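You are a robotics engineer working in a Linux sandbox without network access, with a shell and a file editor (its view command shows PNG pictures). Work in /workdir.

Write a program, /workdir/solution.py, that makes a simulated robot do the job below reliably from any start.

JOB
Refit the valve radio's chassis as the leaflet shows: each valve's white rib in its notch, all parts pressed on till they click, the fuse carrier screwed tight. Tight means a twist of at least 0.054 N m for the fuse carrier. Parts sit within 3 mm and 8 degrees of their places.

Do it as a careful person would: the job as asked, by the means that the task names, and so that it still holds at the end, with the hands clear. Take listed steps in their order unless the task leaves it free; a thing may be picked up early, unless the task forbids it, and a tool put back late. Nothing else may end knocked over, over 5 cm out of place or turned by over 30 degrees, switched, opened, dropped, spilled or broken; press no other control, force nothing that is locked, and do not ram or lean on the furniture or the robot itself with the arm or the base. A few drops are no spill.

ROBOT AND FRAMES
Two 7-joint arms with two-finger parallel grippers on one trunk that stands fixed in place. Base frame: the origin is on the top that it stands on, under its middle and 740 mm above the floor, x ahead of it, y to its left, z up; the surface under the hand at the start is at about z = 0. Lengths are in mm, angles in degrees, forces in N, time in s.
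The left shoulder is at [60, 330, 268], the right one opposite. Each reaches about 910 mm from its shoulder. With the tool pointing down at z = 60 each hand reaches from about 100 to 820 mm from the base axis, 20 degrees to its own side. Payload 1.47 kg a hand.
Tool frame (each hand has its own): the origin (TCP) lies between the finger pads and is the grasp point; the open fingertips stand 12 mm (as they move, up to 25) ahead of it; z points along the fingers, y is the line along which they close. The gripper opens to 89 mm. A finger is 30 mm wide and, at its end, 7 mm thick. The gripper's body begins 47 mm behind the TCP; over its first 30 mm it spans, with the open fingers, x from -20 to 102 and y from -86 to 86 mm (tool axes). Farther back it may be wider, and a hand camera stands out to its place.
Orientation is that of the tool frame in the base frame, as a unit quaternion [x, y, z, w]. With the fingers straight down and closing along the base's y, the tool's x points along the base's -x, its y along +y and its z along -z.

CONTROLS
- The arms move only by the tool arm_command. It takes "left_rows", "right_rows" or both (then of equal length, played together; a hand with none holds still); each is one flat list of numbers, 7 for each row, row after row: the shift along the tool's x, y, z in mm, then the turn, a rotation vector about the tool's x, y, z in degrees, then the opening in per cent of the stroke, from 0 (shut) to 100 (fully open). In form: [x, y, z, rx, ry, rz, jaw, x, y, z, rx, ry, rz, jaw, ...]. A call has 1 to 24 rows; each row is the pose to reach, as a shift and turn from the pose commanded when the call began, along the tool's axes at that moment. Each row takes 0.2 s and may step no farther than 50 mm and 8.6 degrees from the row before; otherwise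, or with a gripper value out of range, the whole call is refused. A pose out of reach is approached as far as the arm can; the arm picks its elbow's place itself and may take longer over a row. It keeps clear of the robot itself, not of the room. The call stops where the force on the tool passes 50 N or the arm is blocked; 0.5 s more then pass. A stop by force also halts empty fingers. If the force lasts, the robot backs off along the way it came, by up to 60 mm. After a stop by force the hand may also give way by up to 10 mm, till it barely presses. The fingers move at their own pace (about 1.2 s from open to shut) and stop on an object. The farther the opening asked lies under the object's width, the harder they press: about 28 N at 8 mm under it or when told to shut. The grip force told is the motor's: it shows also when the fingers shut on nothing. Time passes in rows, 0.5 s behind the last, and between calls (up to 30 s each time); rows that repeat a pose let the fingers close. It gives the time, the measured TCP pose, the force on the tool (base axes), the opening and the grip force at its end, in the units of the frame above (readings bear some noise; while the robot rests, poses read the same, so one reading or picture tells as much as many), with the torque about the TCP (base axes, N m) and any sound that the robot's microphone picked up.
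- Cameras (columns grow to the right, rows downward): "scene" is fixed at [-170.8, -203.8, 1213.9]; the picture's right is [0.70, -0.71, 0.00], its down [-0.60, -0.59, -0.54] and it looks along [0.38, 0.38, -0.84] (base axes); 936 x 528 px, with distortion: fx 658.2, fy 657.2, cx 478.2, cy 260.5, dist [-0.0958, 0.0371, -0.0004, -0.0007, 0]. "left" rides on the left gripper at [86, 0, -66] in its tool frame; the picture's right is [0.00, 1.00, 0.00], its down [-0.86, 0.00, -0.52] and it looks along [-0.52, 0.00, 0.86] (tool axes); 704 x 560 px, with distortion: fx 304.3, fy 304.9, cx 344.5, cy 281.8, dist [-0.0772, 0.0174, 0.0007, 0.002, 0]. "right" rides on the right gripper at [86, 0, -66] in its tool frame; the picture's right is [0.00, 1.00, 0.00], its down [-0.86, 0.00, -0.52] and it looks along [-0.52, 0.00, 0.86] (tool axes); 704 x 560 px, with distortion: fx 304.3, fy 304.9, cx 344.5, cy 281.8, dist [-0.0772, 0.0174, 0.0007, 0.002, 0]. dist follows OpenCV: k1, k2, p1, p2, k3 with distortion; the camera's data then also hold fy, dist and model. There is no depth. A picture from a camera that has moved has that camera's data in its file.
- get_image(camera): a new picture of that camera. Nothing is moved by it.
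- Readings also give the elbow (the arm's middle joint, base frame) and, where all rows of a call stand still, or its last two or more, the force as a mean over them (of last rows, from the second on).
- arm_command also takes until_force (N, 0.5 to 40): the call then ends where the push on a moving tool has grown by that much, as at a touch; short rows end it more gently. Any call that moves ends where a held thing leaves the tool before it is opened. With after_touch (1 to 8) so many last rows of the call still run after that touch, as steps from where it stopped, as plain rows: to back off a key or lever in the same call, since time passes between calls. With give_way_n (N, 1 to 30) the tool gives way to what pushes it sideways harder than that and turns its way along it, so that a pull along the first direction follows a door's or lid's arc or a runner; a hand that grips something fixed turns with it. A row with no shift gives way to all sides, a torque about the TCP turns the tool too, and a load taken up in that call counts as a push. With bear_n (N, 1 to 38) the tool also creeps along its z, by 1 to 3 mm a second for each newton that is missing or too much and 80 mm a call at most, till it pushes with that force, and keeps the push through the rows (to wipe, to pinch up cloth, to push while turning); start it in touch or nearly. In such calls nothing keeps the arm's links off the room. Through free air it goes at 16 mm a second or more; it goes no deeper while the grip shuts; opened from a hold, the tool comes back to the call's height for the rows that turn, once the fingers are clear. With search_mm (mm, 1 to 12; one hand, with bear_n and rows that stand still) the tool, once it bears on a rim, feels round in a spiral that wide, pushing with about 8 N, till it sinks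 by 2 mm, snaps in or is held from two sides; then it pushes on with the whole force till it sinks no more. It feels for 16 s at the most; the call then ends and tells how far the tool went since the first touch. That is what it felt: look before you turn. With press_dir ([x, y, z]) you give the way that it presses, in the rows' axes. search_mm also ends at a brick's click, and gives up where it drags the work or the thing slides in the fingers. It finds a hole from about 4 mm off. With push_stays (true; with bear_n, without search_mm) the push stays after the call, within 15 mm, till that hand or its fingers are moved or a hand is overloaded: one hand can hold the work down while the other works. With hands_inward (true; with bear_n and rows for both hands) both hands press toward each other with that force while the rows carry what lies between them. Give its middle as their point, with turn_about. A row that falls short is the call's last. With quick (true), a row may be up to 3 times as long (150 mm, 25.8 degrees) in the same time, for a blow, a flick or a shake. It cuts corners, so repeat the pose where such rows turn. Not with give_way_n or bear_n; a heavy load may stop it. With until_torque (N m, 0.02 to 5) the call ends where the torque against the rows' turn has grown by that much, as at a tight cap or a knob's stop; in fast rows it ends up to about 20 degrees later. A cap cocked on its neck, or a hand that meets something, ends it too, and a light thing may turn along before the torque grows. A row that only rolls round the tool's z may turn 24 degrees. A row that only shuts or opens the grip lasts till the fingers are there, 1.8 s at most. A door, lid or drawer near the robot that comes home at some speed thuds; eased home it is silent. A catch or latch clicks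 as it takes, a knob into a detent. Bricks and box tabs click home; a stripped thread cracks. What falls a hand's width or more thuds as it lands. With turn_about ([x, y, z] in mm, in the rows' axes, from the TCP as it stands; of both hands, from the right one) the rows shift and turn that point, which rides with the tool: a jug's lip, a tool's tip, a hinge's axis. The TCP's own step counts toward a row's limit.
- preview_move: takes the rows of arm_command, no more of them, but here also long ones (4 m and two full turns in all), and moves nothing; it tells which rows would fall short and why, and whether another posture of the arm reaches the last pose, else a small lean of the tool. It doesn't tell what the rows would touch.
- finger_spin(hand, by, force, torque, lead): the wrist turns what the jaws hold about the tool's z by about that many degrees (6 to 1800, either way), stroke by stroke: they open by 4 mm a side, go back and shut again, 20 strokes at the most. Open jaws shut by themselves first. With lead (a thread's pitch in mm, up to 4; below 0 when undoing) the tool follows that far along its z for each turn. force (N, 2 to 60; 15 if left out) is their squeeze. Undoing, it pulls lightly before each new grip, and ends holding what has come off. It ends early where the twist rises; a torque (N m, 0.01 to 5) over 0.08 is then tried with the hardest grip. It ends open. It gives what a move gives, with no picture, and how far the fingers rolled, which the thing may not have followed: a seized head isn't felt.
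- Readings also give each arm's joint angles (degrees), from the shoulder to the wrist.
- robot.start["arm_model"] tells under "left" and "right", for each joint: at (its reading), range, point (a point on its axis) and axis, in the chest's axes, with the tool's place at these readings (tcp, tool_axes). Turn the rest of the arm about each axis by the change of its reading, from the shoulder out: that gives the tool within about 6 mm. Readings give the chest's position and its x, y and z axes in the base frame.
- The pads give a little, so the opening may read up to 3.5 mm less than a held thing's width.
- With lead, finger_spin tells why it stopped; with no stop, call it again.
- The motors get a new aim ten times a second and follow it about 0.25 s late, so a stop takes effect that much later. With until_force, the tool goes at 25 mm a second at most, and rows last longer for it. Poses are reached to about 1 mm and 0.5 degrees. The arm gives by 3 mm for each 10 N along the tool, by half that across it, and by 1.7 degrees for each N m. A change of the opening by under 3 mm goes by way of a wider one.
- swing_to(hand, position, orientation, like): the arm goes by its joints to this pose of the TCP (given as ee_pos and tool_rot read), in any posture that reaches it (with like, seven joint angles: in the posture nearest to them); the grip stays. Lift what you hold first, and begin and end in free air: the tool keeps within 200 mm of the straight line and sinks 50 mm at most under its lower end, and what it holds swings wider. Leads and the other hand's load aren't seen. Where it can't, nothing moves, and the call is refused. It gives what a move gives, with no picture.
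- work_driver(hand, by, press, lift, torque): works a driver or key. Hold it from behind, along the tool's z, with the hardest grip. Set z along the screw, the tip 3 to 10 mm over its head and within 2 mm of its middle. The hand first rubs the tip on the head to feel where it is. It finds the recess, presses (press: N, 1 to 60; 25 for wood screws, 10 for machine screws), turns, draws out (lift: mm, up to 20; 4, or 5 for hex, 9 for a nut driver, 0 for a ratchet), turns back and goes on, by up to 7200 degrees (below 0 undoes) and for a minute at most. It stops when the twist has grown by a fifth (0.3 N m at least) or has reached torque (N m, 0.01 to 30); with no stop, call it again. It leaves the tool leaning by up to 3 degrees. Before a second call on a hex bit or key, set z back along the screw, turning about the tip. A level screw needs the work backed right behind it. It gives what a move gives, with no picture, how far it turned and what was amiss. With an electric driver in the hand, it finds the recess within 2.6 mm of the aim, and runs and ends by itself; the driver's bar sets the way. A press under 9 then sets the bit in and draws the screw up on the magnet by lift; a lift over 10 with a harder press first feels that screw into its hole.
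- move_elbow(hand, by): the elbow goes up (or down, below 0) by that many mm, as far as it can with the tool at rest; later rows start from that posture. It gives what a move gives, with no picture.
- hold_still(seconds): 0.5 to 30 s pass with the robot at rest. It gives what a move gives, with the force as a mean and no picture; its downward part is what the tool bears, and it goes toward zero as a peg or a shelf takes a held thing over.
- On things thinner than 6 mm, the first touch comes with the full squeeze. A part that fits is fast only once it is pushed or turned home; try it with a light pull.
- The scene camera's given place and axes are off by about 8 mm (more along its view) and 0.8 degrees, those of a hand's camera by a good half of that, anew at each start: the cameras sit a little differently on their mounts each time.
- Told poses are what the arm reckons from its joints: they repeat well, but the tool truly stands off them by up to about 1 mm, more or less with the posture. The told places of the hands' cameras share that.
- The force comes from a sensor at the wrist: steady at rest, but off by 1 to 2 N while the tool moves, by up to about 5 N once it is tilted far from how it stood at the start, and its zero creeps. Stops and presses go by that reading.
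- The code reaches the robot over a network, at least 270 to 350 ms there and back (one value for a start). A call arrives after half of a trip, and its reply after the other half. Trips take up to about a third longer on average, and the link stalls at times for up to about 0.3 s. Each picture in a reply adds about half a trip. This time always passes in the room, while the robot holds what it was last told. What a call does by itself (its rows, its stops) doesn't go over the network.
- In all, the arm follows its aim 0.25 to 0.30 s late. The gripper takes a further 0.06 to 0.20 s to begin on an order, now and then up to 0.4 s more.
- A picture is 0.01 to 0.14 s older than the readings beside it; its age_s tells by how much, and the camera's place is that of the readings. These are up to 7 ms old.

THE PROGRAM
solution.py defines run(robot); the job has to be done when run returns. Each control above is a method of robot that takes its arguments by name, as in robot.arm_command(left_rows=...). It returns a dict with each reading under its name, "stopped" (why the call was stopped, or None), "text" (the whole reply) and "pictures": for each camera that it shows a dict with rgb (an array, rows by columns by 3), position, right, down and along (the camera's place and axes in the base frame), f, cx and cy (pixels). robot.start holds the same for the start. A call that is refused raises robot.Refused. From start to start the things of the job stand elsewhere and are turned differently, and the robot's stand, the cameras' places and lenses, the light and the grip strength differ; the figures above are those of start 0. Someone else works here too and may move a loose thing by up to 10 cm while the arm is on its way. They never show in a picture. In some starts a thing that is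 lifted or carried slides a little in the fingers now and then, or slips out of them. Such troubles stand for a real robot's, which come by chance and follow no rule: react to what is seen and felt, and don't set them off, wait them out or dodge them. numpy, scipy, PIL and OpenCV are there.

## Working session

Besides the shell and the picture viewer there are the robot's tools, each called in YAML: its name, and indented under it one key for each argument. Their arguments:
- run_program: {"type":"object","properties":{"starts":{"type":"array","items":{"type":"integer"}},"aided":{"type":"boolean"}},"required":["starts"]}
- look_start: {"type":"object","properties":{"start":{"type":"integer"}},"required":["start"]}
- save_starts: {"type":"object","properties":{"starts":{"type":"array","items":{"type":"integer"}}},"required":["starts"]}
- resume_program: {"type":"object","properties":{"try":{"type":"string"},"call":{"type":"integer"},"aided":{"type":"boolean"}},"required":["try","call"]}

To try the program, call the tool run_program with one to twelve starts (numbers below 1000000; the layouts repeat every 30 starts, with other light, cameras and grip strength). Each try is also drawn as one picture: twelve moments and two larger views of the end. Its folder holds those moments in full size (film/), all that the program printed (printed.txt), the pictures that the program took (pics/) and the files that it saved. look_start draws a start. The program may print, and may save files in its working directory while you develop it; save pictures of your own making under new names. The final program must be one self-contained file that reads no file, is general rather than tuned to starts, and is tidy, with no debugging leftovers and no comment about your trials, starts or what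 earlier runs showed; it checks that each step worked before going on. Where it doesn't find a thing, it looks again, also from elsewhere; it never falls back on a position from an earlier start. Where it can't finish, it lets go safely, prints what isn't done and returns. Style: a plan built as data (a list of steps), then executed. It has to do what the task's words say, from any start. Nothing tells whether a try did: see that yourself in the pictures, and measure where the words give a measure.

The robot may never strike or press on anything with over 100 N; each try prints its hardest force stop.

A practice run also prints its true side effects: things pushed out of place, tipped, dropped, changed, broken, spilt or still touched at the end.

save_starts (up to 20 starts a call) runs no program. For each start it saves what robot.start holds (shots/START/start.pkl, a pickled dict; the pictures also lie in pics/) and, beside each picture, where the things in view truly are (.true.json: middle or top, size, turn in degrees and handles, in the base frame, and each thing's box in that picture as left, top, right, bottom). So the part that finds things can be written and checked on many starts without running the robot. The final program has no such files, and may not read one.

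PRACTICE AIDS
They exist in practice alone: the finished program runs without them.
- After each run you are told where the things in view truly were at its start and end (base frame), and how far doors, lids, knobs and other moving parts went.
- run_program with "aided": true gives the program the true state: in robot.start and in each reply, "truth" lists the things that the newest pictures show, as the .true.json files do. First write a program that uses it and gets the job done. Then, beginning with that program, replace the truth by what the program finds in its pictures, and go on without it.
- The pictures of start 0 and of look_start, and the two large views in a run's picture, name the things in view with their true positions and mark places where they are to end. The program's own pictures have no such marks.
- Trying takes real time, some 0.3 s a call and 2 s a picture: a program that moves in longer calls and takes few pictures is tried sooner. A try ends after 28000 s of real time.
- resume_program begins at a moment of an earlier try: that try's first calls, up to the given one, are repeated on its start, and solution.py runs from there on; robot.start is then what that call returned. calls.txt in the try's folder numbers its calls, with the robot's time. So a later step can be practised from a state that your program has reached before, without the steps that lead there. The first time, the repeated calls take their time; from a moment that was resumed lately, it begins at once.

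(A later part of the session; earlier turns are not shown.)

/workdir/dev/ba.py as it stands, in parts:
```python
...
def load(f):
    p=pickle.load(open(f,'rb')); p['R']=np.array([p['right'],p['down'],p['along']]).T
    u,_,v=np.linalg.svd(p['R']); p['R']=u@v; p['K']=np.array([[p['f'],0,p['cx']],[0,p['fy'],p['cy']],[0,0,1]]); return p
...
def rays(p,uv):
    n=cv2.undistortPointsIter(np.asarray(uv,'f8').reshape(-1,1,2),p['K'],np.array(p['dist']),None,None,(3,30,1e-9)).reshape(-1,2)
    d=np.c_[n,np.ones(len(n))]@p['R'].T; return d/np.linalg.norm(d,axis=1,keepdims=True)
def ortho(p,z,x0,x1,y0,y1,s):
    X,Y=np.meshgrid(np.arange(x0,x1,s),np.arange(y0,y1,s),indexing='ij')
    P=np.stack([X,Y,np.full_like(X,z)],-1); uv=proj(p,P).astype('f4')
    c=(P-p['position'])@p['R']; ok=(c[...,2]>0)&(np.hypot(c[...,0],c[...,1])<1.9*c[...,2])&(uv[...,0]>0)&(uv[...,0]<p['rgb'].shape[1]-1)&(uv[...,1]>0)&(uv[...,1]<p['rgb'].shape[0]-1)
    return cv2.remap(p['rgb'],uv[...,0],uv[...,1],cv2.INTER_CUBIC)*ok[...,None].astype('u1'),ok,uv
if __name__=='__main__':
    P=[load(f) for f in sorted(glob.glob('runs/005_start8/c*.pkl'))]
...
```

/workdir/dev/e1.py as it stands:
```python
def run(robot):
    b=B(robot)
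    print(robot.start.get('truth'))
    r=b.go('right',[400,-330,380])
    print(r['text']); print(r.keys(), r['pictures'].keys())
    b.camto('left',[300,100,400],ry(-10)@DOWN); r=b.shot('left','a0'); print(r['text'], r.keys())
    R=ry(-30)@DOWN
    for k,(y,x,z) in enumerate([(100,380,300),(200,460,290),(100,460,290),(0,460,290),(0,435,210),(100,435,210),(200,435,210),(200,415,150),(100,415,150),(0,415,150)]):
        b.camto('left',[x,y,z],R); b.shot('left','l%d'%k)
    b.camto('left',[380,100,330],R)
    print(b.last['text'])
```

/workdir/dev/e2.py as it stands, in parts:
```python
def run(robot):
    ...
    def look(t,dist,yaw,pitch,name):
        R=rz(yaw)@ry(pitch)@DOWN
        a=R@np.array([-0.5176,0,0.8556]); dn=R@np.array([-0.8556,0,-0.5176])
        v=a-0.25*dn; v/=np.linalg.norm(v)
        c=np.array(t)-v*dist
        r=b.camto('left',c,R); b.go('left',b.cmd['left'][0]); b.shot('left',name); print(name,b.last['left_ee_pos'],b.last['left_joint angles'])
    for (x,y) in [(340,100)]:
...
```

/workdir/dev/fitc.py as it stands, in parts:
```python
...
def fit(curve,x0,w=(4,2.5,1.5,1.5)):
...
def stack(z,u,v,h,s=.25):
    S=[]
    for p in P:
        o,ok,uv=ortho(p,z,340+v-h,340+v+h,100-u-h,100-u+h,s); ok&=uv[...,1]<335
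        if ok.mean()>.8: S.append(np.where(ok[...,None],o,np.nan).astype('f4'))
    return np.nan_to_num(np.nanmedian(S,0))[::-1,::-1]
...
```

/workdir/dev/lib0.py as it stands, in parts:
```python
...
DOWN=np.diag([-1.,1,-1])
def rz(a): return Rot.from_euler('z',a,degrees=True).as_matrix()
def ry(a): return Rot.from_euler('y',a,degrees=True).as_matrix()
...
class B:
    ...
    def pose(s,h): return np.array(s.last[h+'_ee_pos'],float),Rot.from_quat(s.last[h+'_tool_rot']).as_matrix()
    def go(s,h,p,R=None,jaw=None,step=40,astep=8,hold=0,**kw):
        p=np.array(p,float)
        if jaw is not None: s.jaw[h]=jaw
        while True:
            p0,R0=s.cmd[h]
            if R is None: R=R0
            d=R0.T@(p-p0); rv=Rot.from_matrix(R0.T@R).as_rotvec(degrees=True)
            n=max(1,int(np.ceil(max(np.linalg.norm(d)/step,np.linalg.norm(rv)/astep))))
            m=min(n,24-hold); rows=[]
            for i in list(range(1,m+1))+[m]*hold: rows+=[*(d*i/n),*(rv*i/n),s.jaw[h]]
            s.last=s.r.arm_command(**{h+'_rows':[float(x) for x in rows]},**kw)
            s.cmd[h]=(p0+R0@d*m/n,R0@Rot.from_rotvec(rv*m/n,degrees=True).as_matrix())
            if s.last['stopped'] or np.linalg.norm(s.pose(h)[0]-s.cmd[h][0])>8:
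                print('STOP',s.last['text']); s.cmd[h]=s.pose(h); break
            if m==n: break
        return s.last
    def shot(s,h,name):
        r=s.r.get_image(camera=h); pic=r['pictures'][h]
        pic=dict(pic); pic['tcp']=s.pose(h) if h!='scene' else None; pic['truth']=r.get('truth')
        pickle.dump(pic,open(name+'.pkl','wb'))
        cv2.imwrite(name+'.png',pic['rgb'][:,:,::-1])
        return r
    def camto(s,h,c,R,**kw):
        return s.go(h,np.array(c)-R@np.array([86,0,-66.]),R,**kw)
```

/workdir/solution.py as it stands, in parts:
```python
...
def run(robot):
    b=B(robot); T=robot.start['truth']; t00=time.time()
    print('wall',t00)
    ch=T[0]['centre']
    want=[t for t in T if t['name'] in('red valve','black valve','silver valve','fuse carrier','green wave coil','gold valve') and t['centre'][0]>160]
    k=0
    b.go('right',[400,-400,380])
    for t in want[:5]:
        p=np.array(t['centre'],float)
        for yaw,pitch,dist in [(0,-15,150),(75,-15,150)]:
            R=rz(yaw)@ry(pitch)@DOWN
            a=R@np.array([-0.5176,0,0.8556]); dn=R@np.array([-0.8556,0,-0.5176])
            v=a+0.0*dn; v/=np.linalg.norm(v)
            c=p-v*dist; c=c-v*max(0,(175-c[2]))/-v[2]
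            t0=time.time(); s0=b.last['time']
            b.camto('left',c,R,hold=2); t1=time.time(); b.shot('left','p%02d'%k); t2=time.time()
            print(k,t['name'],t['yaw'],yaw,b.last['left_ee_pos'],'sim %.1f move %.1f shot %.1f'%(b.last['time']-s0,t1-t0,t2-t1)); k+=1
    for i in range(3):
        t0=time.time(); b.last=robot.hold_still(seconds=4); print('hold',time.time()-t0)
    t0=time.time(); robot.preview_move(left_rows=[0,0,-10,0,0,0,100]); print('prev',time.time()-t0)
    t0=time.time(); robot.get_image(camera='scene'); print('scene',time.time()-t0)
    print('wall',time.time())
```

View /workdir/pics/t.png

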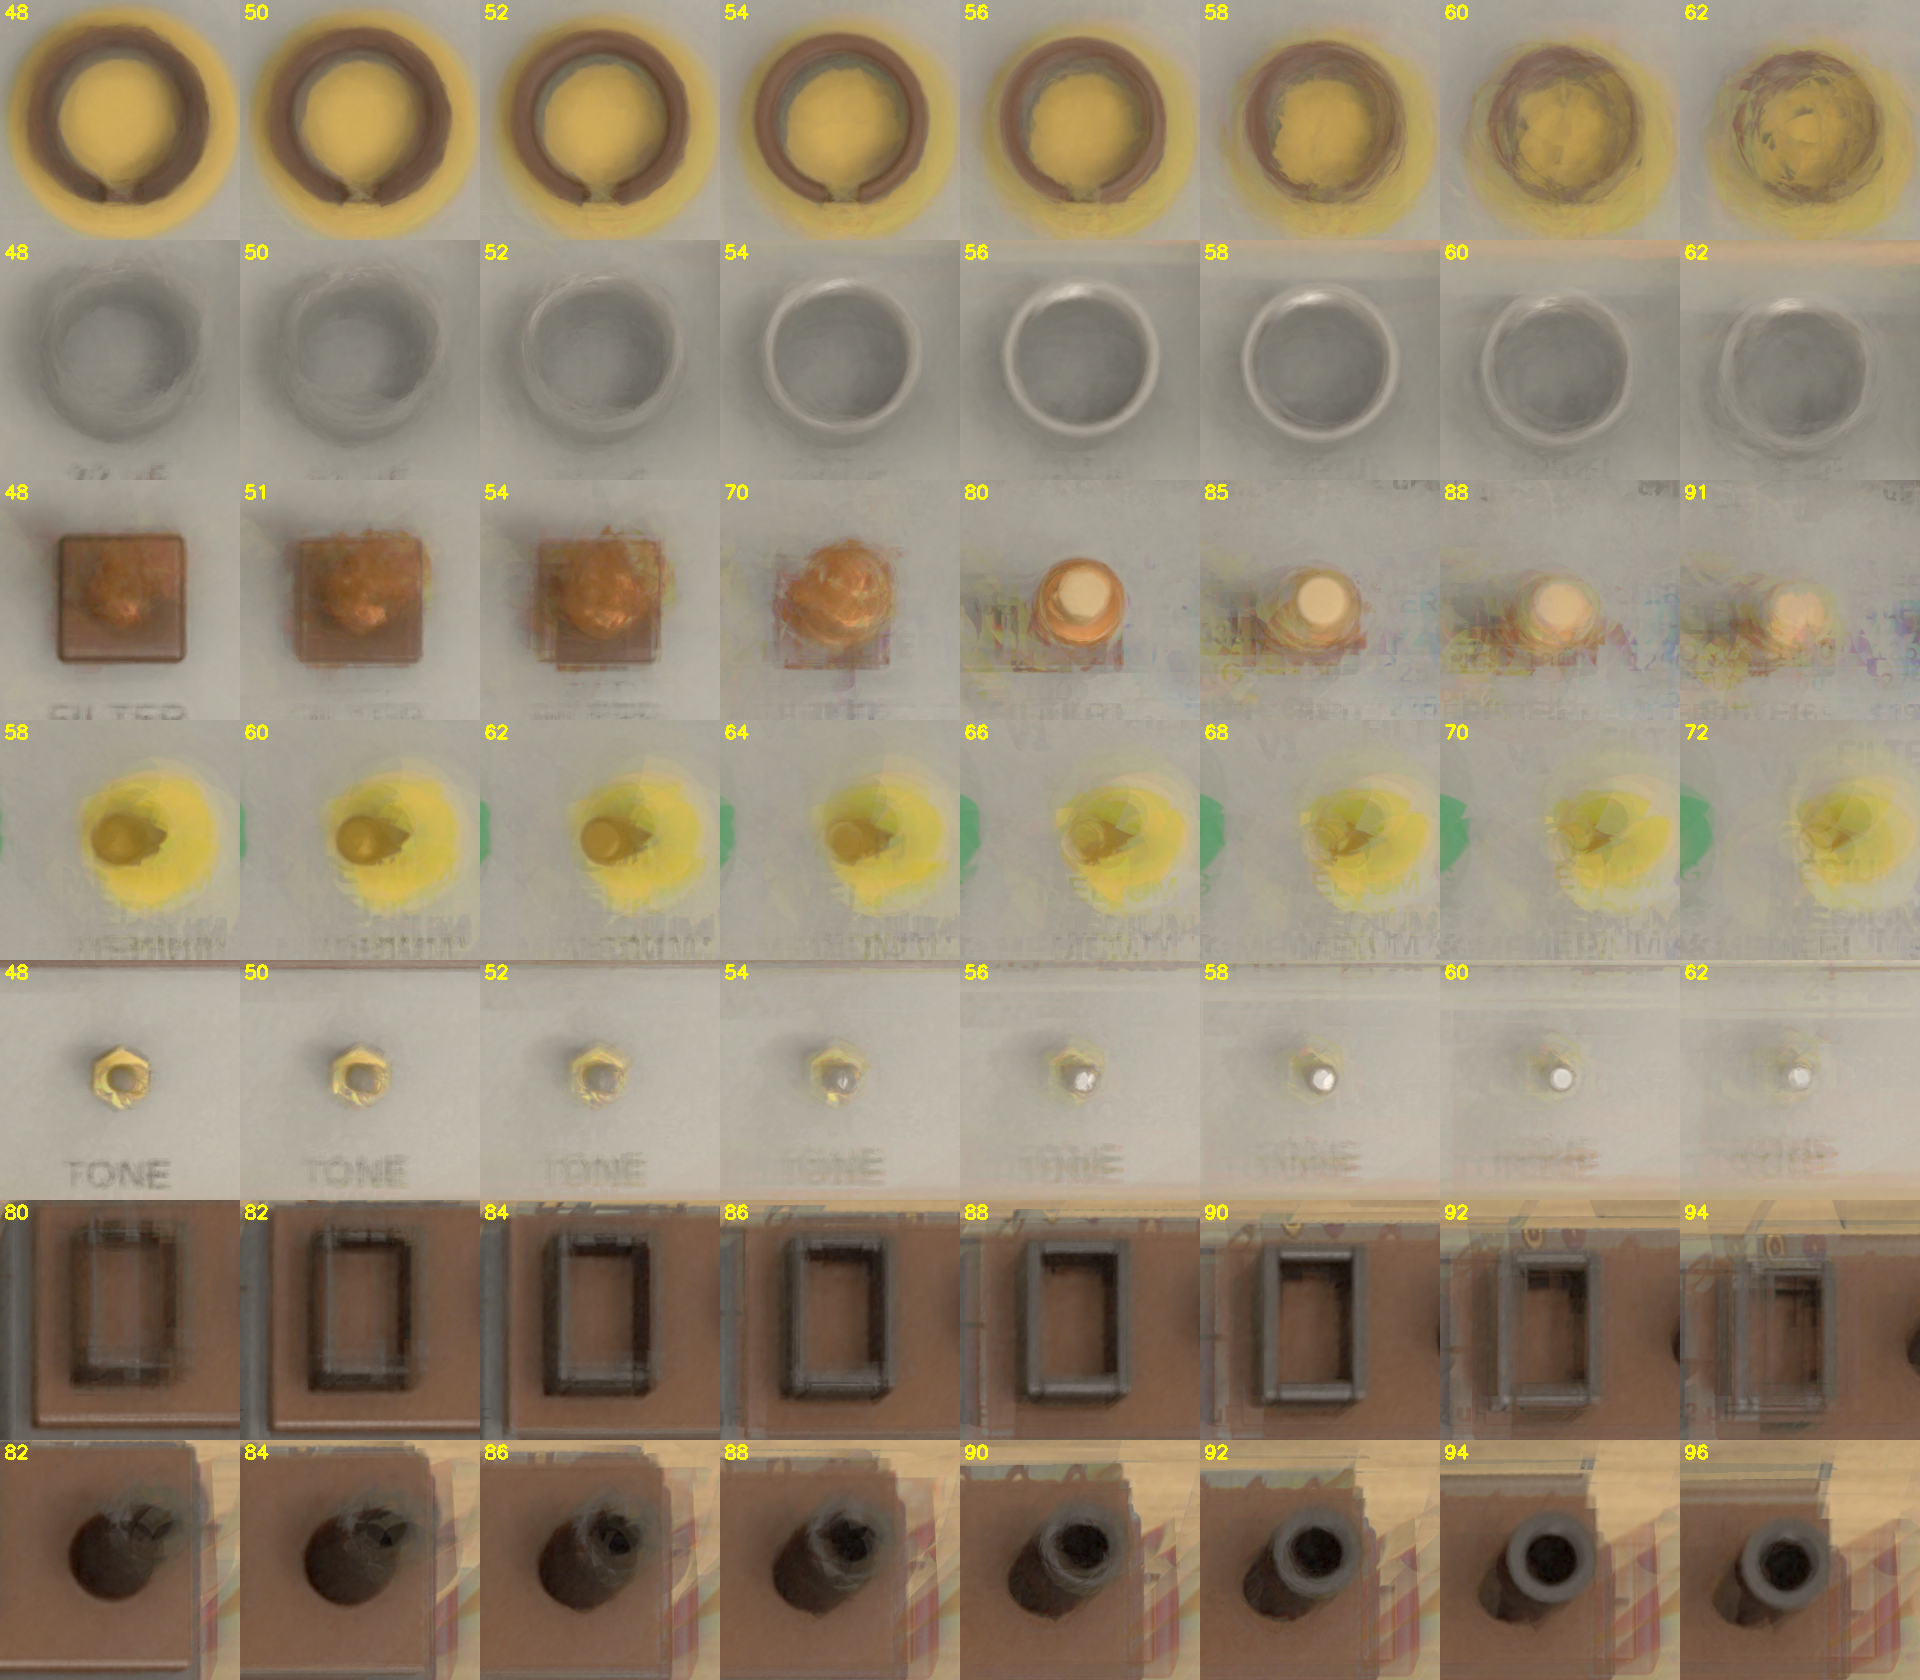

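```bash
cd /workdir; cat > /tmp/b.py <<'E'
import sys; sys.path.insert(0,'dev')
from fitc import *
np.set_printoptions(precision=2,suppress=True)
w=(2,1.5,1.5)
for nm,f,x in [('ring in',circ,[-15,11,55,13]),('ring out',circ,[-15,11,55,17]),('ring base',circ,[-15,11,45,17]),('cap rim',circ,[45,74,57,15.3]),('cap rim in',circ,[-12,74,57,13.2]),('former',circ,[45,11,85,5]),('former',circ,[-75,11,85,5]),('base',rect,[45,11,49,12.7,12.7]),
 ('pin',circ,[-103,-63,62,4]),('shaft',circ,[5.4,-81,60,2.3]),('shaft',circ,[69.4,-81,60,2.3]),('shaft',circ,[133.4,-81,60,2.3]),('link in',rect,[110,74,90,7.5,12.5]),('link out',rect,[110,74,90,10.3,15.5]),('fuse in',circ,[148,75,95,5]),('fuse out',circ,[148,75,95,9]),('plate',rect,[128,75,82,35,20]),('trafo',rect,[128,75,79,39,24]),('dial',rect,[70,-41,47,93.5,15]),('dialout',rect,[70,-41,46,97,18]),('top',rect,[0,-1,45,173,106])]:
    print(nm,*fit(f,x,w))
E
python3 /tmp/b.py
```

```text
ring in [-14.64  11.    53.47  13.31] 0.24993089978990446 1138
ring out [-14.67  11.02  54.68  16.98] 0.23863348988323663 1210
ring base [-14.63  11.03  45.15  16.9 ] 0.2527499399409804 1021
cap rim [45.31 74.04 56.85 15.52] 0.24368320882843447 660
cap rim in [-11.73  74.03  57.    13.98] 0.2460624750409422 810
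former [45.47 10.95 84.18  4.83] 0.2567578443741675 888
former [-74.59  10.82  84.21   4.86] 0.2508918297122589 964
base [45.31 10.97 49.21 12.44 12.54] 0.31559309067413593 967
pin [-102.62  -63.14   62.6     3.53] 0.2696234599875406 823
shaft [  5.44 -80.96  59.65   2.02] 0.24897925982952554 826
shaft [ 69.43 -80.87  59.64   2.02] 0.24489939359384844 786
shaft [133.34 -80.75  59.75   2.03] 0.24333044875353105 481
link in [109.33  74.72  89.64   7.62  12.72] 0.3097250642359954 461
link out [109.5   75.03  89.34  10.2   15.43] 0.2517888912735755 455
fuse in [147.6   74.77  94.54   4.93] 0.6025209910377123 241
fuse out [146.38  75.04  94.84   9.07] 0.2355188177578785 369
plate [128.2   74.08  81.94  35.16  20.46] 0.28926876363292053 388
trafo [128.21  75.83  78.39  39.21  24.73] 0.26419140111749234 357
dial [ 69.88 -40.87  47.92  92.57  15.07] 0.24517798751025247 1047
dialout [ 69.86 -40.88  46.73  96.52  18.1 ] 0.2515028689760742 981
top [  0.46  -0.83  43.51 174.46 106.9 ] 0.36083103588830767 643
```

```bash
cd /workdir; cat > /tmp/c.py <<'E'
import sys; sys.path.insert(0,'dev')
from ba import *
import json
out=[]
for s in range(30):
    d=pickle.load(open(f'shots/{s}/start.pkl','rb'))
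    T=json.load(open(f'shots/{s}/pics/000_scene.true.json'))['things']
    acc=None
    for k in ('scene','left','right'):
        p=dict(d['pictures'][k]); p['R']=np.array([p['right'],p['down'],p['along']]).T
        o,ok,uv=ortho(p,0,-150,850,-700,1100,4)
        if k=='scene': acc=o
    o=np.ascontiguousarray(acc[::-1,::-1,::-1])
    f=lambda x,y:(int((1100-y)/4),int((850-x)/4))
    for y in range(-600,1100,200): cv2.line(o,f(850,y),f(820,y),(0,255,255)); cv2.putText(o,str(y),f(780,y+40),0,.3,(0,255,255))
    for x in range(0,800,200): cv2.line(o,f(x,1100),f(x,1070),(0,255,255))
    for t in T[1:]: cv2.circle(o,f(*t['centre'][:2]),3,(255,0,255))
    cv2.putText(o,str(s),(5,240),0,.8,(0,255,0),2); out.append(o)
cv2.imwrite('pics/t.png',np.vstack([np.hstack(out[i:i+4]) for i in range(0,28,4)]))
E
python3 /tmp/c.py
```

```text
(no output)
```

View /workdir/pics/t.png

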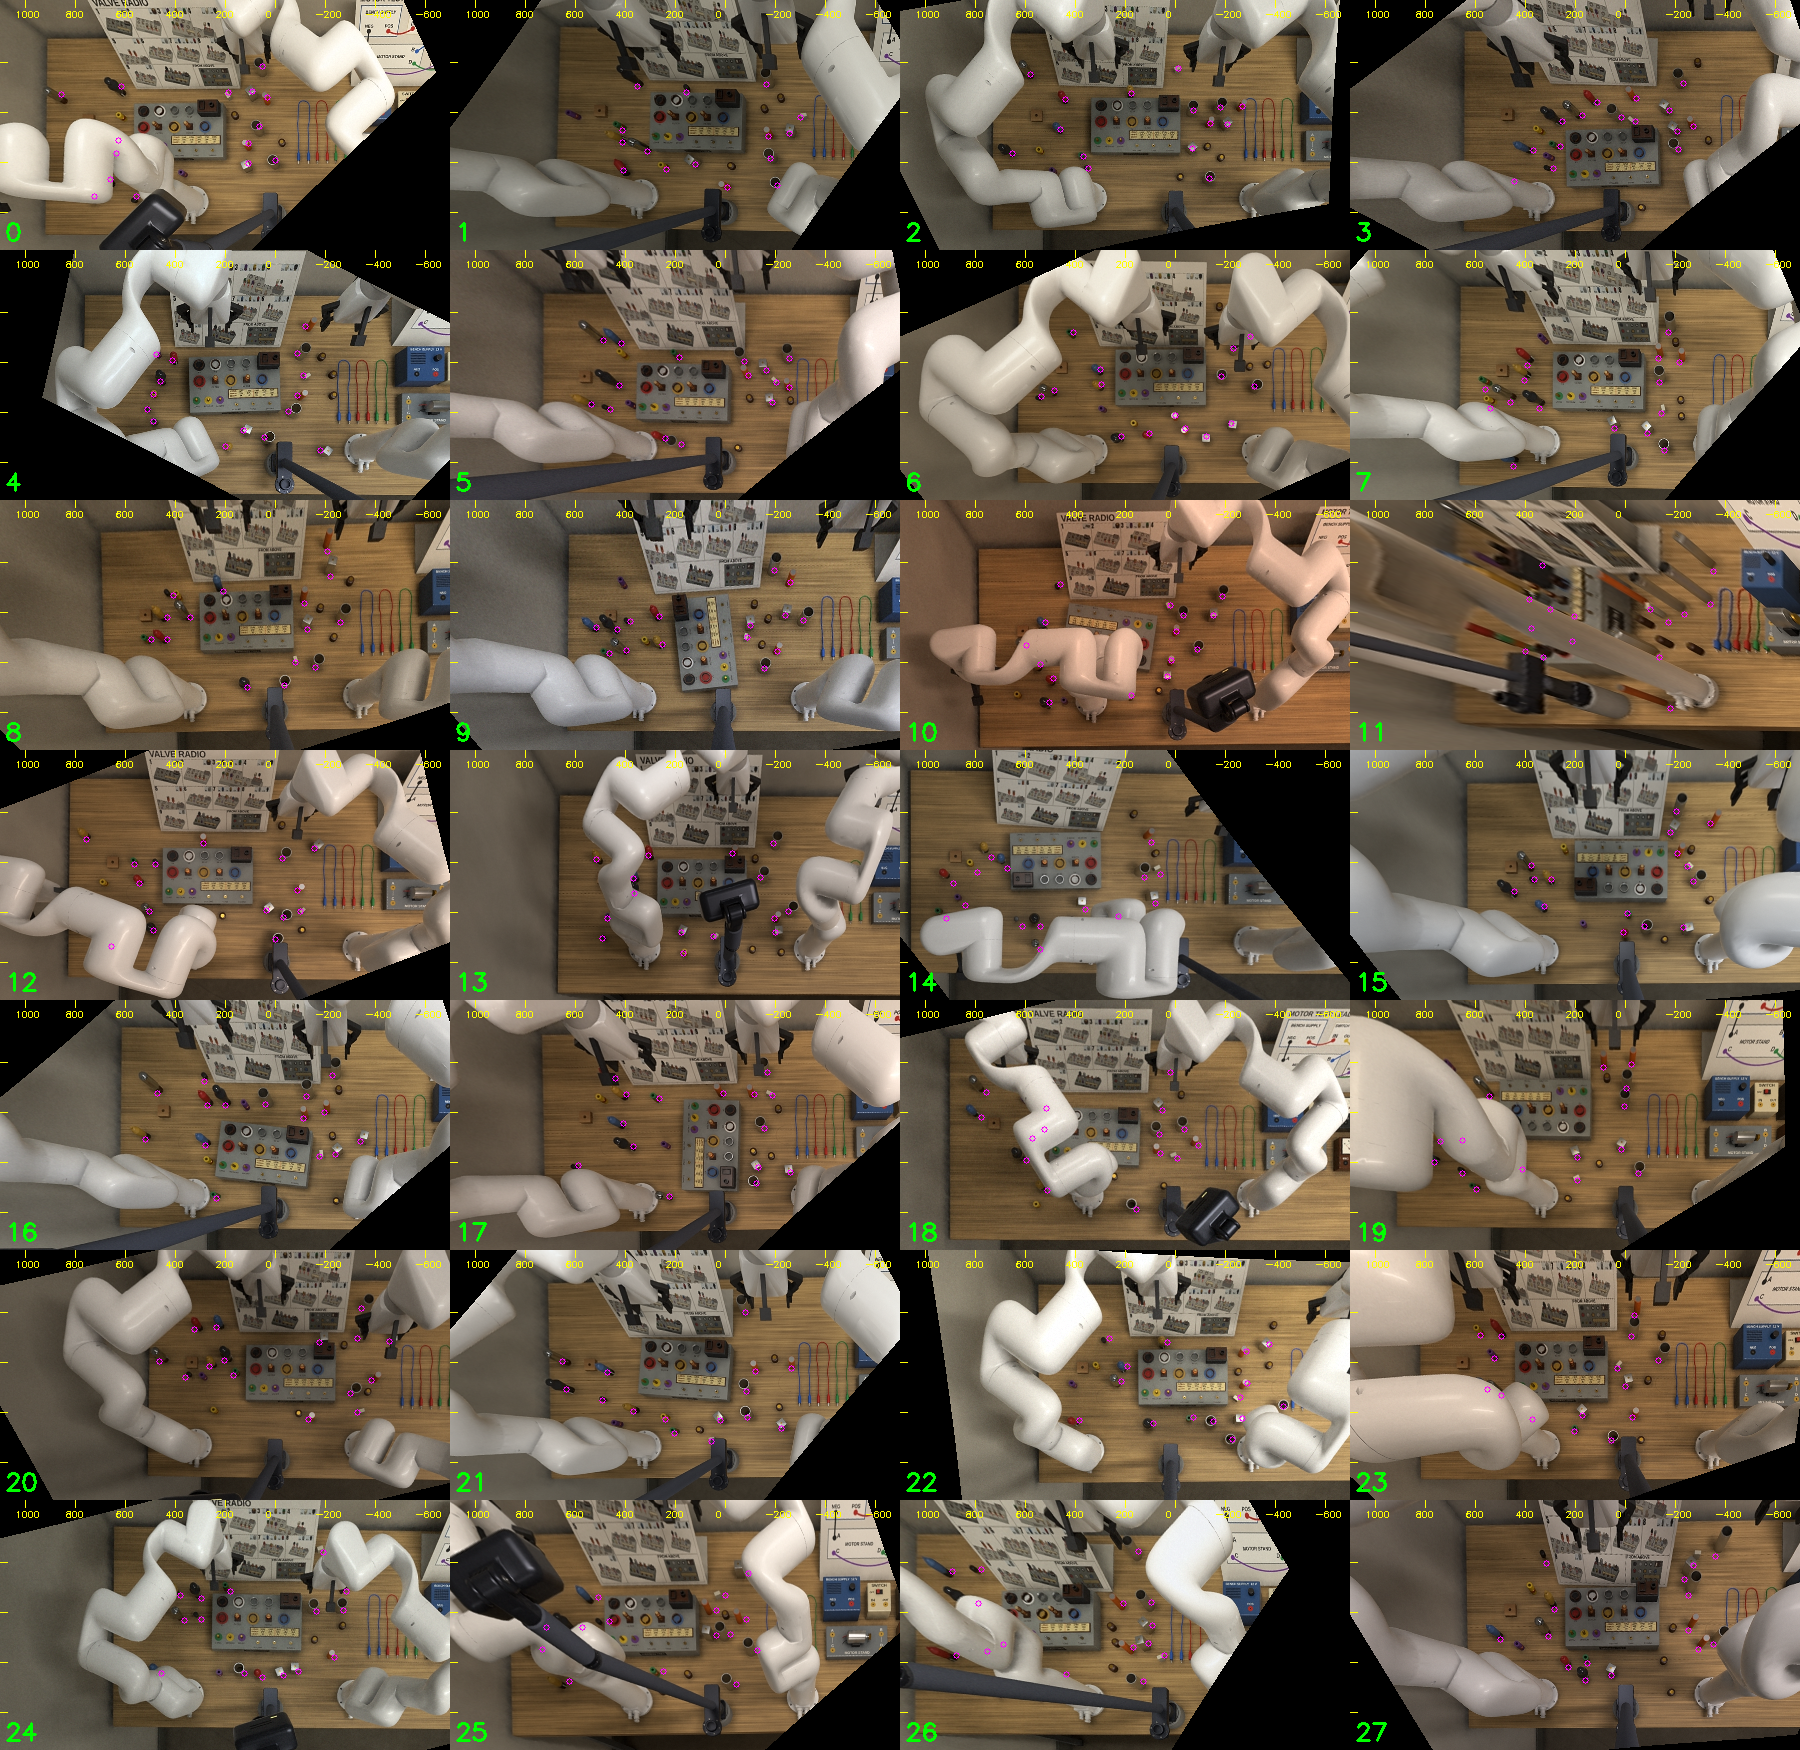

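```bash
cd /workdir; cat > dev/kin.py <<'E'
import numpy as np
SHOULDER={'left':np.array([60,330,268.]),'right':np.array([60,-330,268.])}
SIGN={'left':np.array([-1,1,-1,1,-1,1,-1.]),'right':np.ones(7)}
LOW=np.array([-175,-116,-175,-3,-175,-95,-175.]); HIGH=np.array([175,118,175,181,175,178,175.])
def turn(axis,deg):
    a=np.radians(np.asarray(deg,float)); c,s=np.cos(a),np.sin(a); i,j=(axis+1)%3,(axis+2)%3
    R=np.zeros(a.shape+(3,3)); R[...,axis,axis]=1; R[...,i,i]=R[...,j,j]=c; R[...,j,i]=s; R[...,i,j]=-s
    return R
LINKS=[((0,0,0),0),((0,0,0),-90),((0,-293,0),90),((52.5,0,0),90),((77.5,-342.5,0),90),((0,0,0),90),((76,97,0),-90)]
def fk(h,q):
    q=np.asarray(q,float)*SIGN[h]; R=np.eye(3); p=SHOULDER[h]; P=[];RR=[]
    for i,(o,t) in enumerate(LINKS):
        p=p+R@np.array(o,float); R=R@turn(0,t)@turn(2,q[...,i]); P.append(np.broadcast_to(p,q.shape[:-1]+(3,))); RR.append(R)
    P.append(p+150*R[...,2]); RR.append(R)
    return np.stack(P,-2),np.stack(RR,-3)
def unit(v): return v/np.maximum(np.linalg.norm(v,axis=-1,keepdims=True),1e-9)
def ik(h,p,R,q7):
    R6=R@turn(2,-q7*SIGN[h][6])@turn(0,90); d=p-150*R[...,2]-R6@np.array([76,97,0.])-SHOULDER[h]
    a,b=np.hypot(293,52.5),np.hypot(342.5,77.5); L=np.linalg.norm(d,axis=-1)
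    with np.errstate(invalid='ignore',divide='ignore'):
        q4=np.degrees(np.arctan2(293,52.5)+np.arctan2(342.5,77.5)-np.arccos((L*L-a*a-b*b)/(2*a*b)))
        R4=turn(0,90)@turn(2,q4); u3=unit(np.array([52.5,0,293])+R4@np.array([77.5,-342.5,0])); a5=-R4[...,1]
        cb=(a5*u3).sum(-1); n3=a5-cb[...,None]*u3; sb=np.linalg.norm(n3,axis=-1); n3=unit(n3)
        u=unit(d); a6=R6[...,2]; c=(a6*u).sum(-1); e=unit(a6-c[...,None]*u); k=-cb/sb*c/np.sqrt(1-c*c); out=[]
        for s in (1,-1):
            n=k[...,None]*e+s*np.sqrt(1-k*k)[...,None]*np.cross(u,e)
            R3=np.stack([u,n,np.cross(u,n)],-1)@np.stack([u3,n3,np.cross(u3,n3)],-2)
            M=np.swapaxes(R3@R4@turn(0,90),-1,-2)@R6
            q5=np.degrees(np.arctan2(M[...,0,2],-M[...,1,2])); q6=np.degrees(np.arctan2(M[...,2,0],M[...,2,1]))
            for f in (1,-1):
                q1=np.degrees(np.arctan2(f*R3[...,1,2],f*R3[...,0,2])); q3=np.degrees(np.arctan2(f*R3[...,2,1],-f*R3[...,2,0])); q2=f*np.degrees(np.arccos(R3[...,2,2].clip(-1,1)))
                out.append(np.stack([q1,q2,q3,q4,q5,q6,q7*SIGN[h][6]+0*q1],-1)*SIGN[h])
    return np.stack(out,-2)
if __name__=='__main__':
    import pickle,json
    from scipy.spatial.transform import Rotation as Rot
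    np.set_printoptions(precision=1,suppress=True,linewidth=150)
    for s in (0,1):
        d=pickle.load(open(f'shots/{s}/start.pkl','rb'))
        for h in SHOULDER:
            q=np.array(d[h+'_joint angles']); P,R=fk(h,q); print(P[7]-d[h+'_ee_pos'],P[3]-d[h+'_elbow'],Rot.from_matrix(R[7]).as_quat(),q); print(ik(h,P[7],R[7],q[6]))
    for s in range(30):
        T=json.load(open(f'shots/{s}/pics/000_scene.true.json'))['things']
        o=[]
        for t in T[1:]:
            c=np.array(t['centre'][:2]); l=np.linalg.norm(c-[60,330]); r=np.linalg.norm(c-[60,-330])
            if l<220 or r<220 or np.linalg.norm(c)<140: o.append('%s(%d,%d) l%d r%d'%(t['name'][:8],*c,l,r))
        print(s,'; '.join(o))
E
python3 dev/kin.py; cat > /tmp/b.py <<'E'
import sys; sys.path.insert(0,'dev')
from ba import *
d=pickle.load(open('shots/8/start.pkl','rb')); P=pickle.load(open('dev/ba8.pkl','rb'))
p=dict(d['pictures']['left']); p['R']=np.array([p['right'],p['down'],p['along']]).T
p['position']=p['position']+p['R']@[2.06,2.98,6.36]; p['R']=p['R']@Rot.from_rotvec([.19,.08,-.24],degrees=True).as_matrix(); p['K']=P[0]['K']
for uv in [(56,101),(124,196),(77,262)]:
    r=rays(p,[uv])[0]; print([ (p['position']+r*(z-p['position'][2])/r[2]).round(1) for z in (16,)])
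o=np.hstack([ortho(P[1],z,370,490,-220,-100,.3)[0] for z in (0,16)]+[ortho(P[14],z,370,490,-220,-100,.3)[0] for z in (0,16)])
cv2.imwrite('pics/t.png',o[:,:,::-1])
E
python3 /tmp/b.py
```

```text
[ -2.9  -6.  603.4] [ 0.1 -0.2 -0.4] [-0.   0.8  0.6  0. ] [-87.8 -14.6  -0.9 125.7  -0.3  69.   91.4]
[[ -89.3   39.8 -179.8  125.7 -179.7  123.2   91.4]
 [  90.7  -39.8    0.2  125.7 -179.7  123.2   91.4]
 [  92.2   14.6  179.1  125.7   -0.3   69.    91.4]
 [ -87.8  -14.6   -0.9  125.7   -0.3   69.    91.4]]
[27.9 21.8 67.9] [ 0.1  0.1 -0.3] [0.  1.  0.1 0.1] [  33.2   11.6    9.2   94.4   -1.9   74.2 -137.2]
[[  40.5  100.2  179.5   94.4 -178.1  156.6 -137.2]
 [-139.5 -100.2   -0.5   94.4 -178.1  156.6 -137.2]
 [  33.2   11.6    9.2   94.4   -1.9   74.2 -137.2]
 [-146.8  -11.6 -170.8   94.4   -1.9   74.2 -137.2]]
[ 40.9 -39.6 362.7] [-0.1 -0.2  0.4] [ 0.   0.9 -0.2  0.3] [  37.5   -8.     3.5  111.7    0.5   76.3 -139.2]
[[  41.8   61.7  179.9  111.7  179.5  143.2 -139.2]
 [-138.2  -61.7   -0.1  111.7  179.5  143.2 -139.2]
 [-142.5    8.  -176.5  111.7    0.5   76.3 -139.2]
 [  37.5   -8.     3.5  111.7    0.5   76.3 -139.2]]
[ -14.  -224.9  413.1] [ 0.4 -0.1 -0.5] [0.2 0.8 0.3 0.4] [  61.5  -44.5  -33.5  123.6  -22.8   95.2 -145.9]
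[[ -37.8   42.2 -142.6  123.6 -157.2  147.6 -145.9]
 [ 142.2  -42.2   37.4  123.6 -157.2  147.6 -145.9]
 [-118.5   44.5  146.5  123.6  -22.8   95.2 -145.9]
 [  61.5  -44.5  -33.5  123.6  -22.8   95.2 -145.9]]
0 
1 red valv(170,408) l134 r746; screenin(109,-210) l542 r129; screenin(215,-183) l535 r213; silver v(243,311) l183 r666; orange c(100,-9) l341 r323; yellow w(174,235) l148 r576
2 screenin(136,-137) l473 r207; fuse car(178,345) l118 r685; green wa(225,365) l168 r714
3 gold val(125,443) l130 r775; blue val(250,368) l193 r723; fuse car(175,285) l123 r625; green wa(264,257) l216 r621
4 gold val(63,197) l133 r527; screenin(99,44) l288 r376; square f(130,125) l216 r460; square f(49,-181) l511 r149; green wa(163,486) l186 r822
5 red valv(96,238) l98 r569; screenin(72,173) l157 r503; fuse car(214,459) l200 r803
6 square f(158,-227) l565 r142; square f(105,-125) l457 r209; black va(105,214) l124 r545
7 screenin(48,-159) l489 r171; blue val(-14,448) l139 r781; black va(218,344) l158 r692
8 screenin(182,-162) l506 r207; screenin(107,-38) l370 r295
9 screenin(178,-156) l500 r210; silver v(249,394) l199 r748
10 red valv(135,487) l173 r820; black va(42,503) l173 r833; green wa(68,173) l157 r503
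11 red valv(243,398) l195 r750; orange c(16,-180) l511 r156; green wa(220,328) l160 r677
12 screenin(91,0) l331 r331; black va(127,486) l169 r818
13 screenin(206,-254) l601 r164; square f(119,173) l167 r506; square f(119,-200) l533 r142; black va(276,362) l218 r724; orange c(177,-196) l538 r177; fuse car(95,490) l163 r820; white vo(103,45) l288 r377; yellow w(37,167) l164 r497; purple w(177,469) l181 r807
14 square f(214,358) l156 r705; silver v(51,538) l208 r868; orange c(185,227) l161 r570
15 red valv(119,6) l329 r341; blue val(225,323) l165 r673; square f(139,-233) l568 r125
16 blue val(268,279) l214 r643; square f(234,-241) l596 r195; green wa(56,236) l94 r566
17 screenin(115,-126) l459 r211; square f(162,-260) l598 r123; black va(265,367) l208 r726; silver v(64,221) l109 r551
18 gold val(90,512) l184 r842; screenin(14,156) l179 r488
19 square f(222,191) l213 r545; black va(174,412) l140 r750; white vo(128,191) l154 r525
20 screenin(277,-302) l668 r218; white vo(200,-331) l675 r140
21 gold val(206,368) l150 r713; square f(137,-225) l560 r130; white vo(84,54) l277 r384; green wa(118,204) l138 r537; yellow w(173,239) l145 r580
22 red valv(170,382) l121 r720; screenin(94,-229) l560 r106; screenin(166,-154) l495 r205; screenin(225,-435) l782 r195; square f(177,-269) l610 r131; white vo(262,-262) l625 r213
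23 screenin(87,54) l277 r384; square f(190,171) l205 r517; black va(171,371) l118 r709; green wa(125,202) l143 r535
24 blue val(157,454) l157 r789; orange c(219,-237) l588 r184
25 screenin(114,-44) l377 r291; green wa(165,248) l133 r587
26 screenin(124,128) l211 r462; green wa(154,436) l141 r771
27 red valv(180,227) l158 r569; screenin(272,-354) l716 r213; black va(129,158) l185 r492; orange c(252,-292) l650 r195
28 gold val(109,55) l279 r388; screenin(147,-231) l567 r131; blue val(178,335) l118 r675; screenin(267,-329) l690 r207; square f(111,-29) l362 r305; black va(117,169) l170 r502; orange c(183,-350) l691 r124; fuse car(202,286) l148 r632
29 orange c(197,-217) l563 r177
[array([ 284. , -232.2,   16. ])]
[array([ 398.6, -186.5,   16. ])]
[array([ 497.9, -301.1,   16. ])]
```

```bash
cd /workdir; python3 - <<'E'
s=open('dev/kin.py').read()
s=s.replace("q=np.asarray(q,float)*SIGN[h];","q=np.asarray(q,float)*SIGN[h]*[1,1,1,-1,1,1,1]+[0,0,0,180,0,0,0];")
s=s.replace("[q1,q2,q3,q4,q5,q6,","[q1,q2,q3,180-q4,q5,q6,")
s=s[:s.index("    for s in range(30):")]
open('dev/kin.py','w').write(s)
E
python3 dev/kin.py | head -12
cat > dev/e4.py <<'E'
import os,time,re
LOG=open('log.txt','w')
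def log(*a): print(*a,file=LOG,flush=True)
class Spy:
    def __init__(s,r): s.r=r; s.start=r.start; s.Refused=r.Refused; s.calls=[]
    def __getattr__(s,n):
        def f(**kw):
            try: o=getattr(s.r,n)(**kw)
            except s.r.Refused as e: log('REFUSED',n,e); raise
            if n!='get_image':
                s.calls.append((n,kw,{k:v for k,v in o.items() if k not in('pictures','truth')})); pickle.dump(s.calls,open('calls.pkl','wb'))
                h=kw.get('hand') or ('left' if 'left_rows' in kw else 'right')
                ex=[l for l in o['text'].split('\n') if not re.match(r'(time|left_|right_|chest|head pan|(left|right) joints allow)',l)]
                if n=='preview_move': log(n,o['text'])
                else: log(len(s.calls),n[:5],{k:v for k,v in kw.items() if not k.endswith('rows') and k not in('position','orientation','like','hand')},h[0],o['time'],o[h+'_ee_pos'],'F',o[h+'_wrist_force'],'M',o[h+'_moment'],'o',o[h+'_opening'],o[h+'_finger_force'],o['stopped'] or '',' | '.join(ex))
            return o
        return f
def best(b,h,p,R):
    Q=ik(h,np.array(p,float),R,np.arange(-172,173,2.)).reshape(-1,7)
    Q=Q[((Q>LOW+3)&(Q<HIGH-3)).all(1)]
    if not len(Q): return None
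    P,_=fk(h,Q); c=-P[:,3,2]+.3*abs(Q[:,2])+.3*abs(Q[:,4])+2*np.maximum(0,P[:,3,1]-420)
    return Q[c.argmin()]
def swing(b,h,p,R):
    q=best(b,h,p,R)
    if q is None: log('no ik',p); return False
    q0=np.array(b.last[h+'_joint angles']); t0=b.last['time']
    try: b.last=b.r.swing_to(hand=h,position=[float(x) for x in p],orientation=Rot.from_matrix(R).as_quat().tolist(),like=q.tolist())
    except b.r.Refused: log('   want',q.round()); return False
    b.cmd[h]=(np.array(p,float),R); log('   dt %.1f'%(b.last['time']-t0),'from',q0.round(),'want',q.round(),'got',np.round(b.last[h+'_joint angles'])); return True
def C(u,v,z): return np.array([340+v,100-u,z*1.])
def pct(w): return max(0,min(100,w/.89))
def pick(b,h,name,xy,z,yaw,w):
    log('== pick',name); R=rz(yaw)@DOWN
    swing(b,h,[*xy,170],R); b.go(h,[*xy,140],R,jaw=pct(w+16),hold=2); b.shot(h,name+'_pre')
    b.go(h,[*xy,z+15],R); b.go(h,[*xy,z],R,step=8,hold=1); b.go(h,[*xy,z],R,jaw=pct(w-12)); b.go(h,[*xy,190],R)
def put(b,h,name,t,z_touch,z_seat,yaw,w,search=False,off=(0,0),release=True):
    log('== put',name,off); R=rz(yaw)@DOWN; x,y=t[0]+off[0],t[1]+off[1]
    swing(b,h,[x,y,max(190,z_touch+40)],R); b.go(h,[x,y,z_touch+10],R,hold=2); b.shot(h,name+'_over')
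    b.go(h,[x,y,z_seat-3],R,step=5,until_force=4); b.cmd[h]=b.pose(h)
    z=b.pose(h)[0][2]; log('   touch',z,'expect',z_touch,'seat',z_seat)
    still=[0,0,0,0,0,0,b.jaw[h]]
    if z>z_seat+5:
        b.last=b.r.arm_command(**{h+'_rows':still*3},bear_n=12,search_mm=3)
    for f in (8,14,20,28):
        b.last=b.r.arm_command(**{h+'_rows':still*6},bear_n=f)
        if 'click' in b.last['text']: break
    b.cmd[h]=b.pose(h)
    if release: let(b,h,name,w)
def let(b,h,name,w):
    p,R=b.pose(h); b.cmd[h]=(p,R); b.go(h,p,R,jaw=pct(w+12)); b.go(h,p+[0,0,60],R,hold=2); b.shot(h,name+'_done'); b.go(h,[p[0],p[1],220],R)
def run(robot):
    n=int(re.findall(r'start(\d+)',os.getcwd())[-1]); b=B(Spy(robot))
    if n==8:
        swing(b,'left',[300,400,400],rz(-60)@DOWN); h='right'
        pick(b,h,'knob',(284,-232),27.5,0,26); put(b,h,'knob',C(133,-80,0),87.5,75,0,26)
        pick(b,h,'knob2',(398.6,-186.5),27.5,90,26); put(b,h,'knob2',C(69,-80,0),87.5,75,0,26,off=(1.5,0))
        pick(b,h,'link',(200,-83),36,-73+90,14+10); put(b,h,'link',C(109,76,0),126,118,0,24)
        pick(b,h,'cap',(437,-117),58,0,25); put(b,h,'cap',C(45,75,0),115,103,0,25)
        pick(b,h,'filter',(334,-128),52,-30,31); put(b,h,'filter',C(45,12,0),137,97,0,31)
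    if n==38:
        swing(b,'right',[350,-450,400],rz(30)@DOWN); h='left'
        pick(b,h,'coil',(292,494),42,-80,21); put(b,h,'coil',C(-148,-62,0),105,87,-30,21)
        pick(b,h,'fuse',(468,408),39,-135,19); put(b,h,'fuse',C(146,76,0),134,124,90,19,release=False)
        for i in range(4):
            b.last=b.r.finger_spin(hand=h,by=360,force=15,torque=.07,lead=1.)
            if 'twist' in b.last['text'] and i>1: break
        let(b,h,'fuse',19)
        pick(b,h,'red',(293,430),66,174+90-360,29); put(b,h,'red',C(-135,12,0),121,111,0,29)
        pick(b,h,'silver',(381,337),84,80+90,33); put(b,h,'silver',C(-72,75,0),139,129,0,33,off=(0,1.5))
        pick(b,h,'can',(182,-162),64,-90,39); put(b,h,'can',C(-135,12,0),185,109,0,39)
    if n==68:
        R=rz(-90)@ry(-59)@DOWN
        def view(name,t,d=170):
            b.camto('left',np.array(t)+[0,d,0],R,hold=2); b.shot('left',name); pickle.dump(b.pose('right'),open(name+'_r.pkl','wb'))
        swing(b,'left',[400,200,330],rz(-90)@DOWN); b.go('left',[400,200,300],R)
        for yaw in (90,0,-90):
            swing(b,'right',[400,-120,280],rz(yaw)@DOWN)
            for j in ((100,50,25) if yaw==90 else (40,)):
                b.go('right',[400,-120,280],jaw=j,hold=3); view('g%d_%d'%(yaw,j),[400,-120,300],220)
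        for name,xy,z,yaw,w in [('knob',(284,-232),27.5,0,26),('filter',(334,-128),52,-30,31),('can',(359,-261),64,0,39),('cap',(437,-117),58,0,25)]:
            b.camto('left',[400,250,330],R)
            pick(b,'right',name,xy,z,yaw,w); swing(b,'right',[400,-120,330],rz(0)@DOWN); view('h'+name,[400,-120,260],170)
            b.camto('left',[400,250,330],R); swing(b,'right',[*xy,170],rz(yaw)@DOWN); b.go('right',[*xy,z+8]); b.go('right',[*xy,z+.3],step=4,hold=1); b.go('right',[*xy,z+.3],jaw=pct(w+16)); b.go('right',[*xy,200])
    if n in (2,3,7):
        swing(b,'right',[350,-450,400],rz(30)@DOWN); h='left'
        xy={2:(178,345),3:(125,443),7:(-14,448)}[n]; az=np.degrees(np.arctan2(xy[1]-330,xy[0]-60))
        for yaw,tilt in [(180,0),(180,-15),(90,0),(-90,0),(130,0),(180,-25)]:
            R=rz(az+yaw)@ry(tilt)@DOWN; log('== try',yaw,tilt)
            if swing(b,h,[*xy,200],R):
                b.r.preview_move(left_rows=[*(R.T@[0,0,-170]).tolist(),0,0,0,50])
                b.go(h,[*xy,135],jaw=50); log('     ',b.last['left_joint angles'],b.last['left_elbow'])
                b.go(h,[*xy,200]); log('     ',b.last['left_joint angles'],b.last['left_elbow'])
E
python3 - <<'E'
k=open('/workdir/dev/kin.py').read(); k=k[:k.index("if __name__")]
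l=open('/workdir/dev/lib0.py').read().replace("print('STOP',s.last['text']);","")
open('/workdir/solution.py','w').write(l+k+open('/workdir/dev/e4.py').read())
E
```

```text
[-0.4 -0.5 -0.6] [ 0.1 -0.2 -0.4] [ 0.  1. -0. -0.] [-87.8 -14.6  -0.9 125.7  -0.3  69.   91.4]
[[ -88.9  120.3  180.   125.7 -179.7 -174.5   91.4]
 [  91.1 -120.3   -0.   125.7 -179.7 -174.5   91.4]
 [  92.2   14.6  179.1  125.7   -0.3   69.    91.4]
 [ -87.8  -14.6   -0.9  125.7   -0.3   69.    91.4]]
[ 0.  -0.6 -0.5] [ 0.1  0.1 -0.3] [ 0.  1. -0. -0.] [  33.2   11.6    9.2   94.4   -1.9   74.2 -137.2]
[[  40.7  110.1  179.5   94.4 -178.1  164.4 -137.2]
 [-139.3 -110.1   -0.5   94.4 -178.1  164.4 -137.2]
 [  33.2   11.6    9.2   94.4   -1.9   74.2 -137.2]
 [-146.8  -11.6 -170.8   94.4   -1.9   74.2 -137.2]]
[-0.1  0.1  0.1] [-0.1 -0.2  0.4] [ 0.  1.  0. -0.] [  37.5   -8.     3.5  111.7    0.5   76.3 -139.2]
[[  41.3  110.4  180.   111.7  179.5 -178.6 -139.2]
```

```bash
cd /workdir; sed -i "s/-73+90,14+10); put(b,h,'link',C(109,76,0),126,118,0,24)/-73+90,14); put(b,h,'link',C(109,76,0),126,118,0,14)/" solution.py dev/e4.py; grep -c "118,0,14" solution.py
```

```text
1
```

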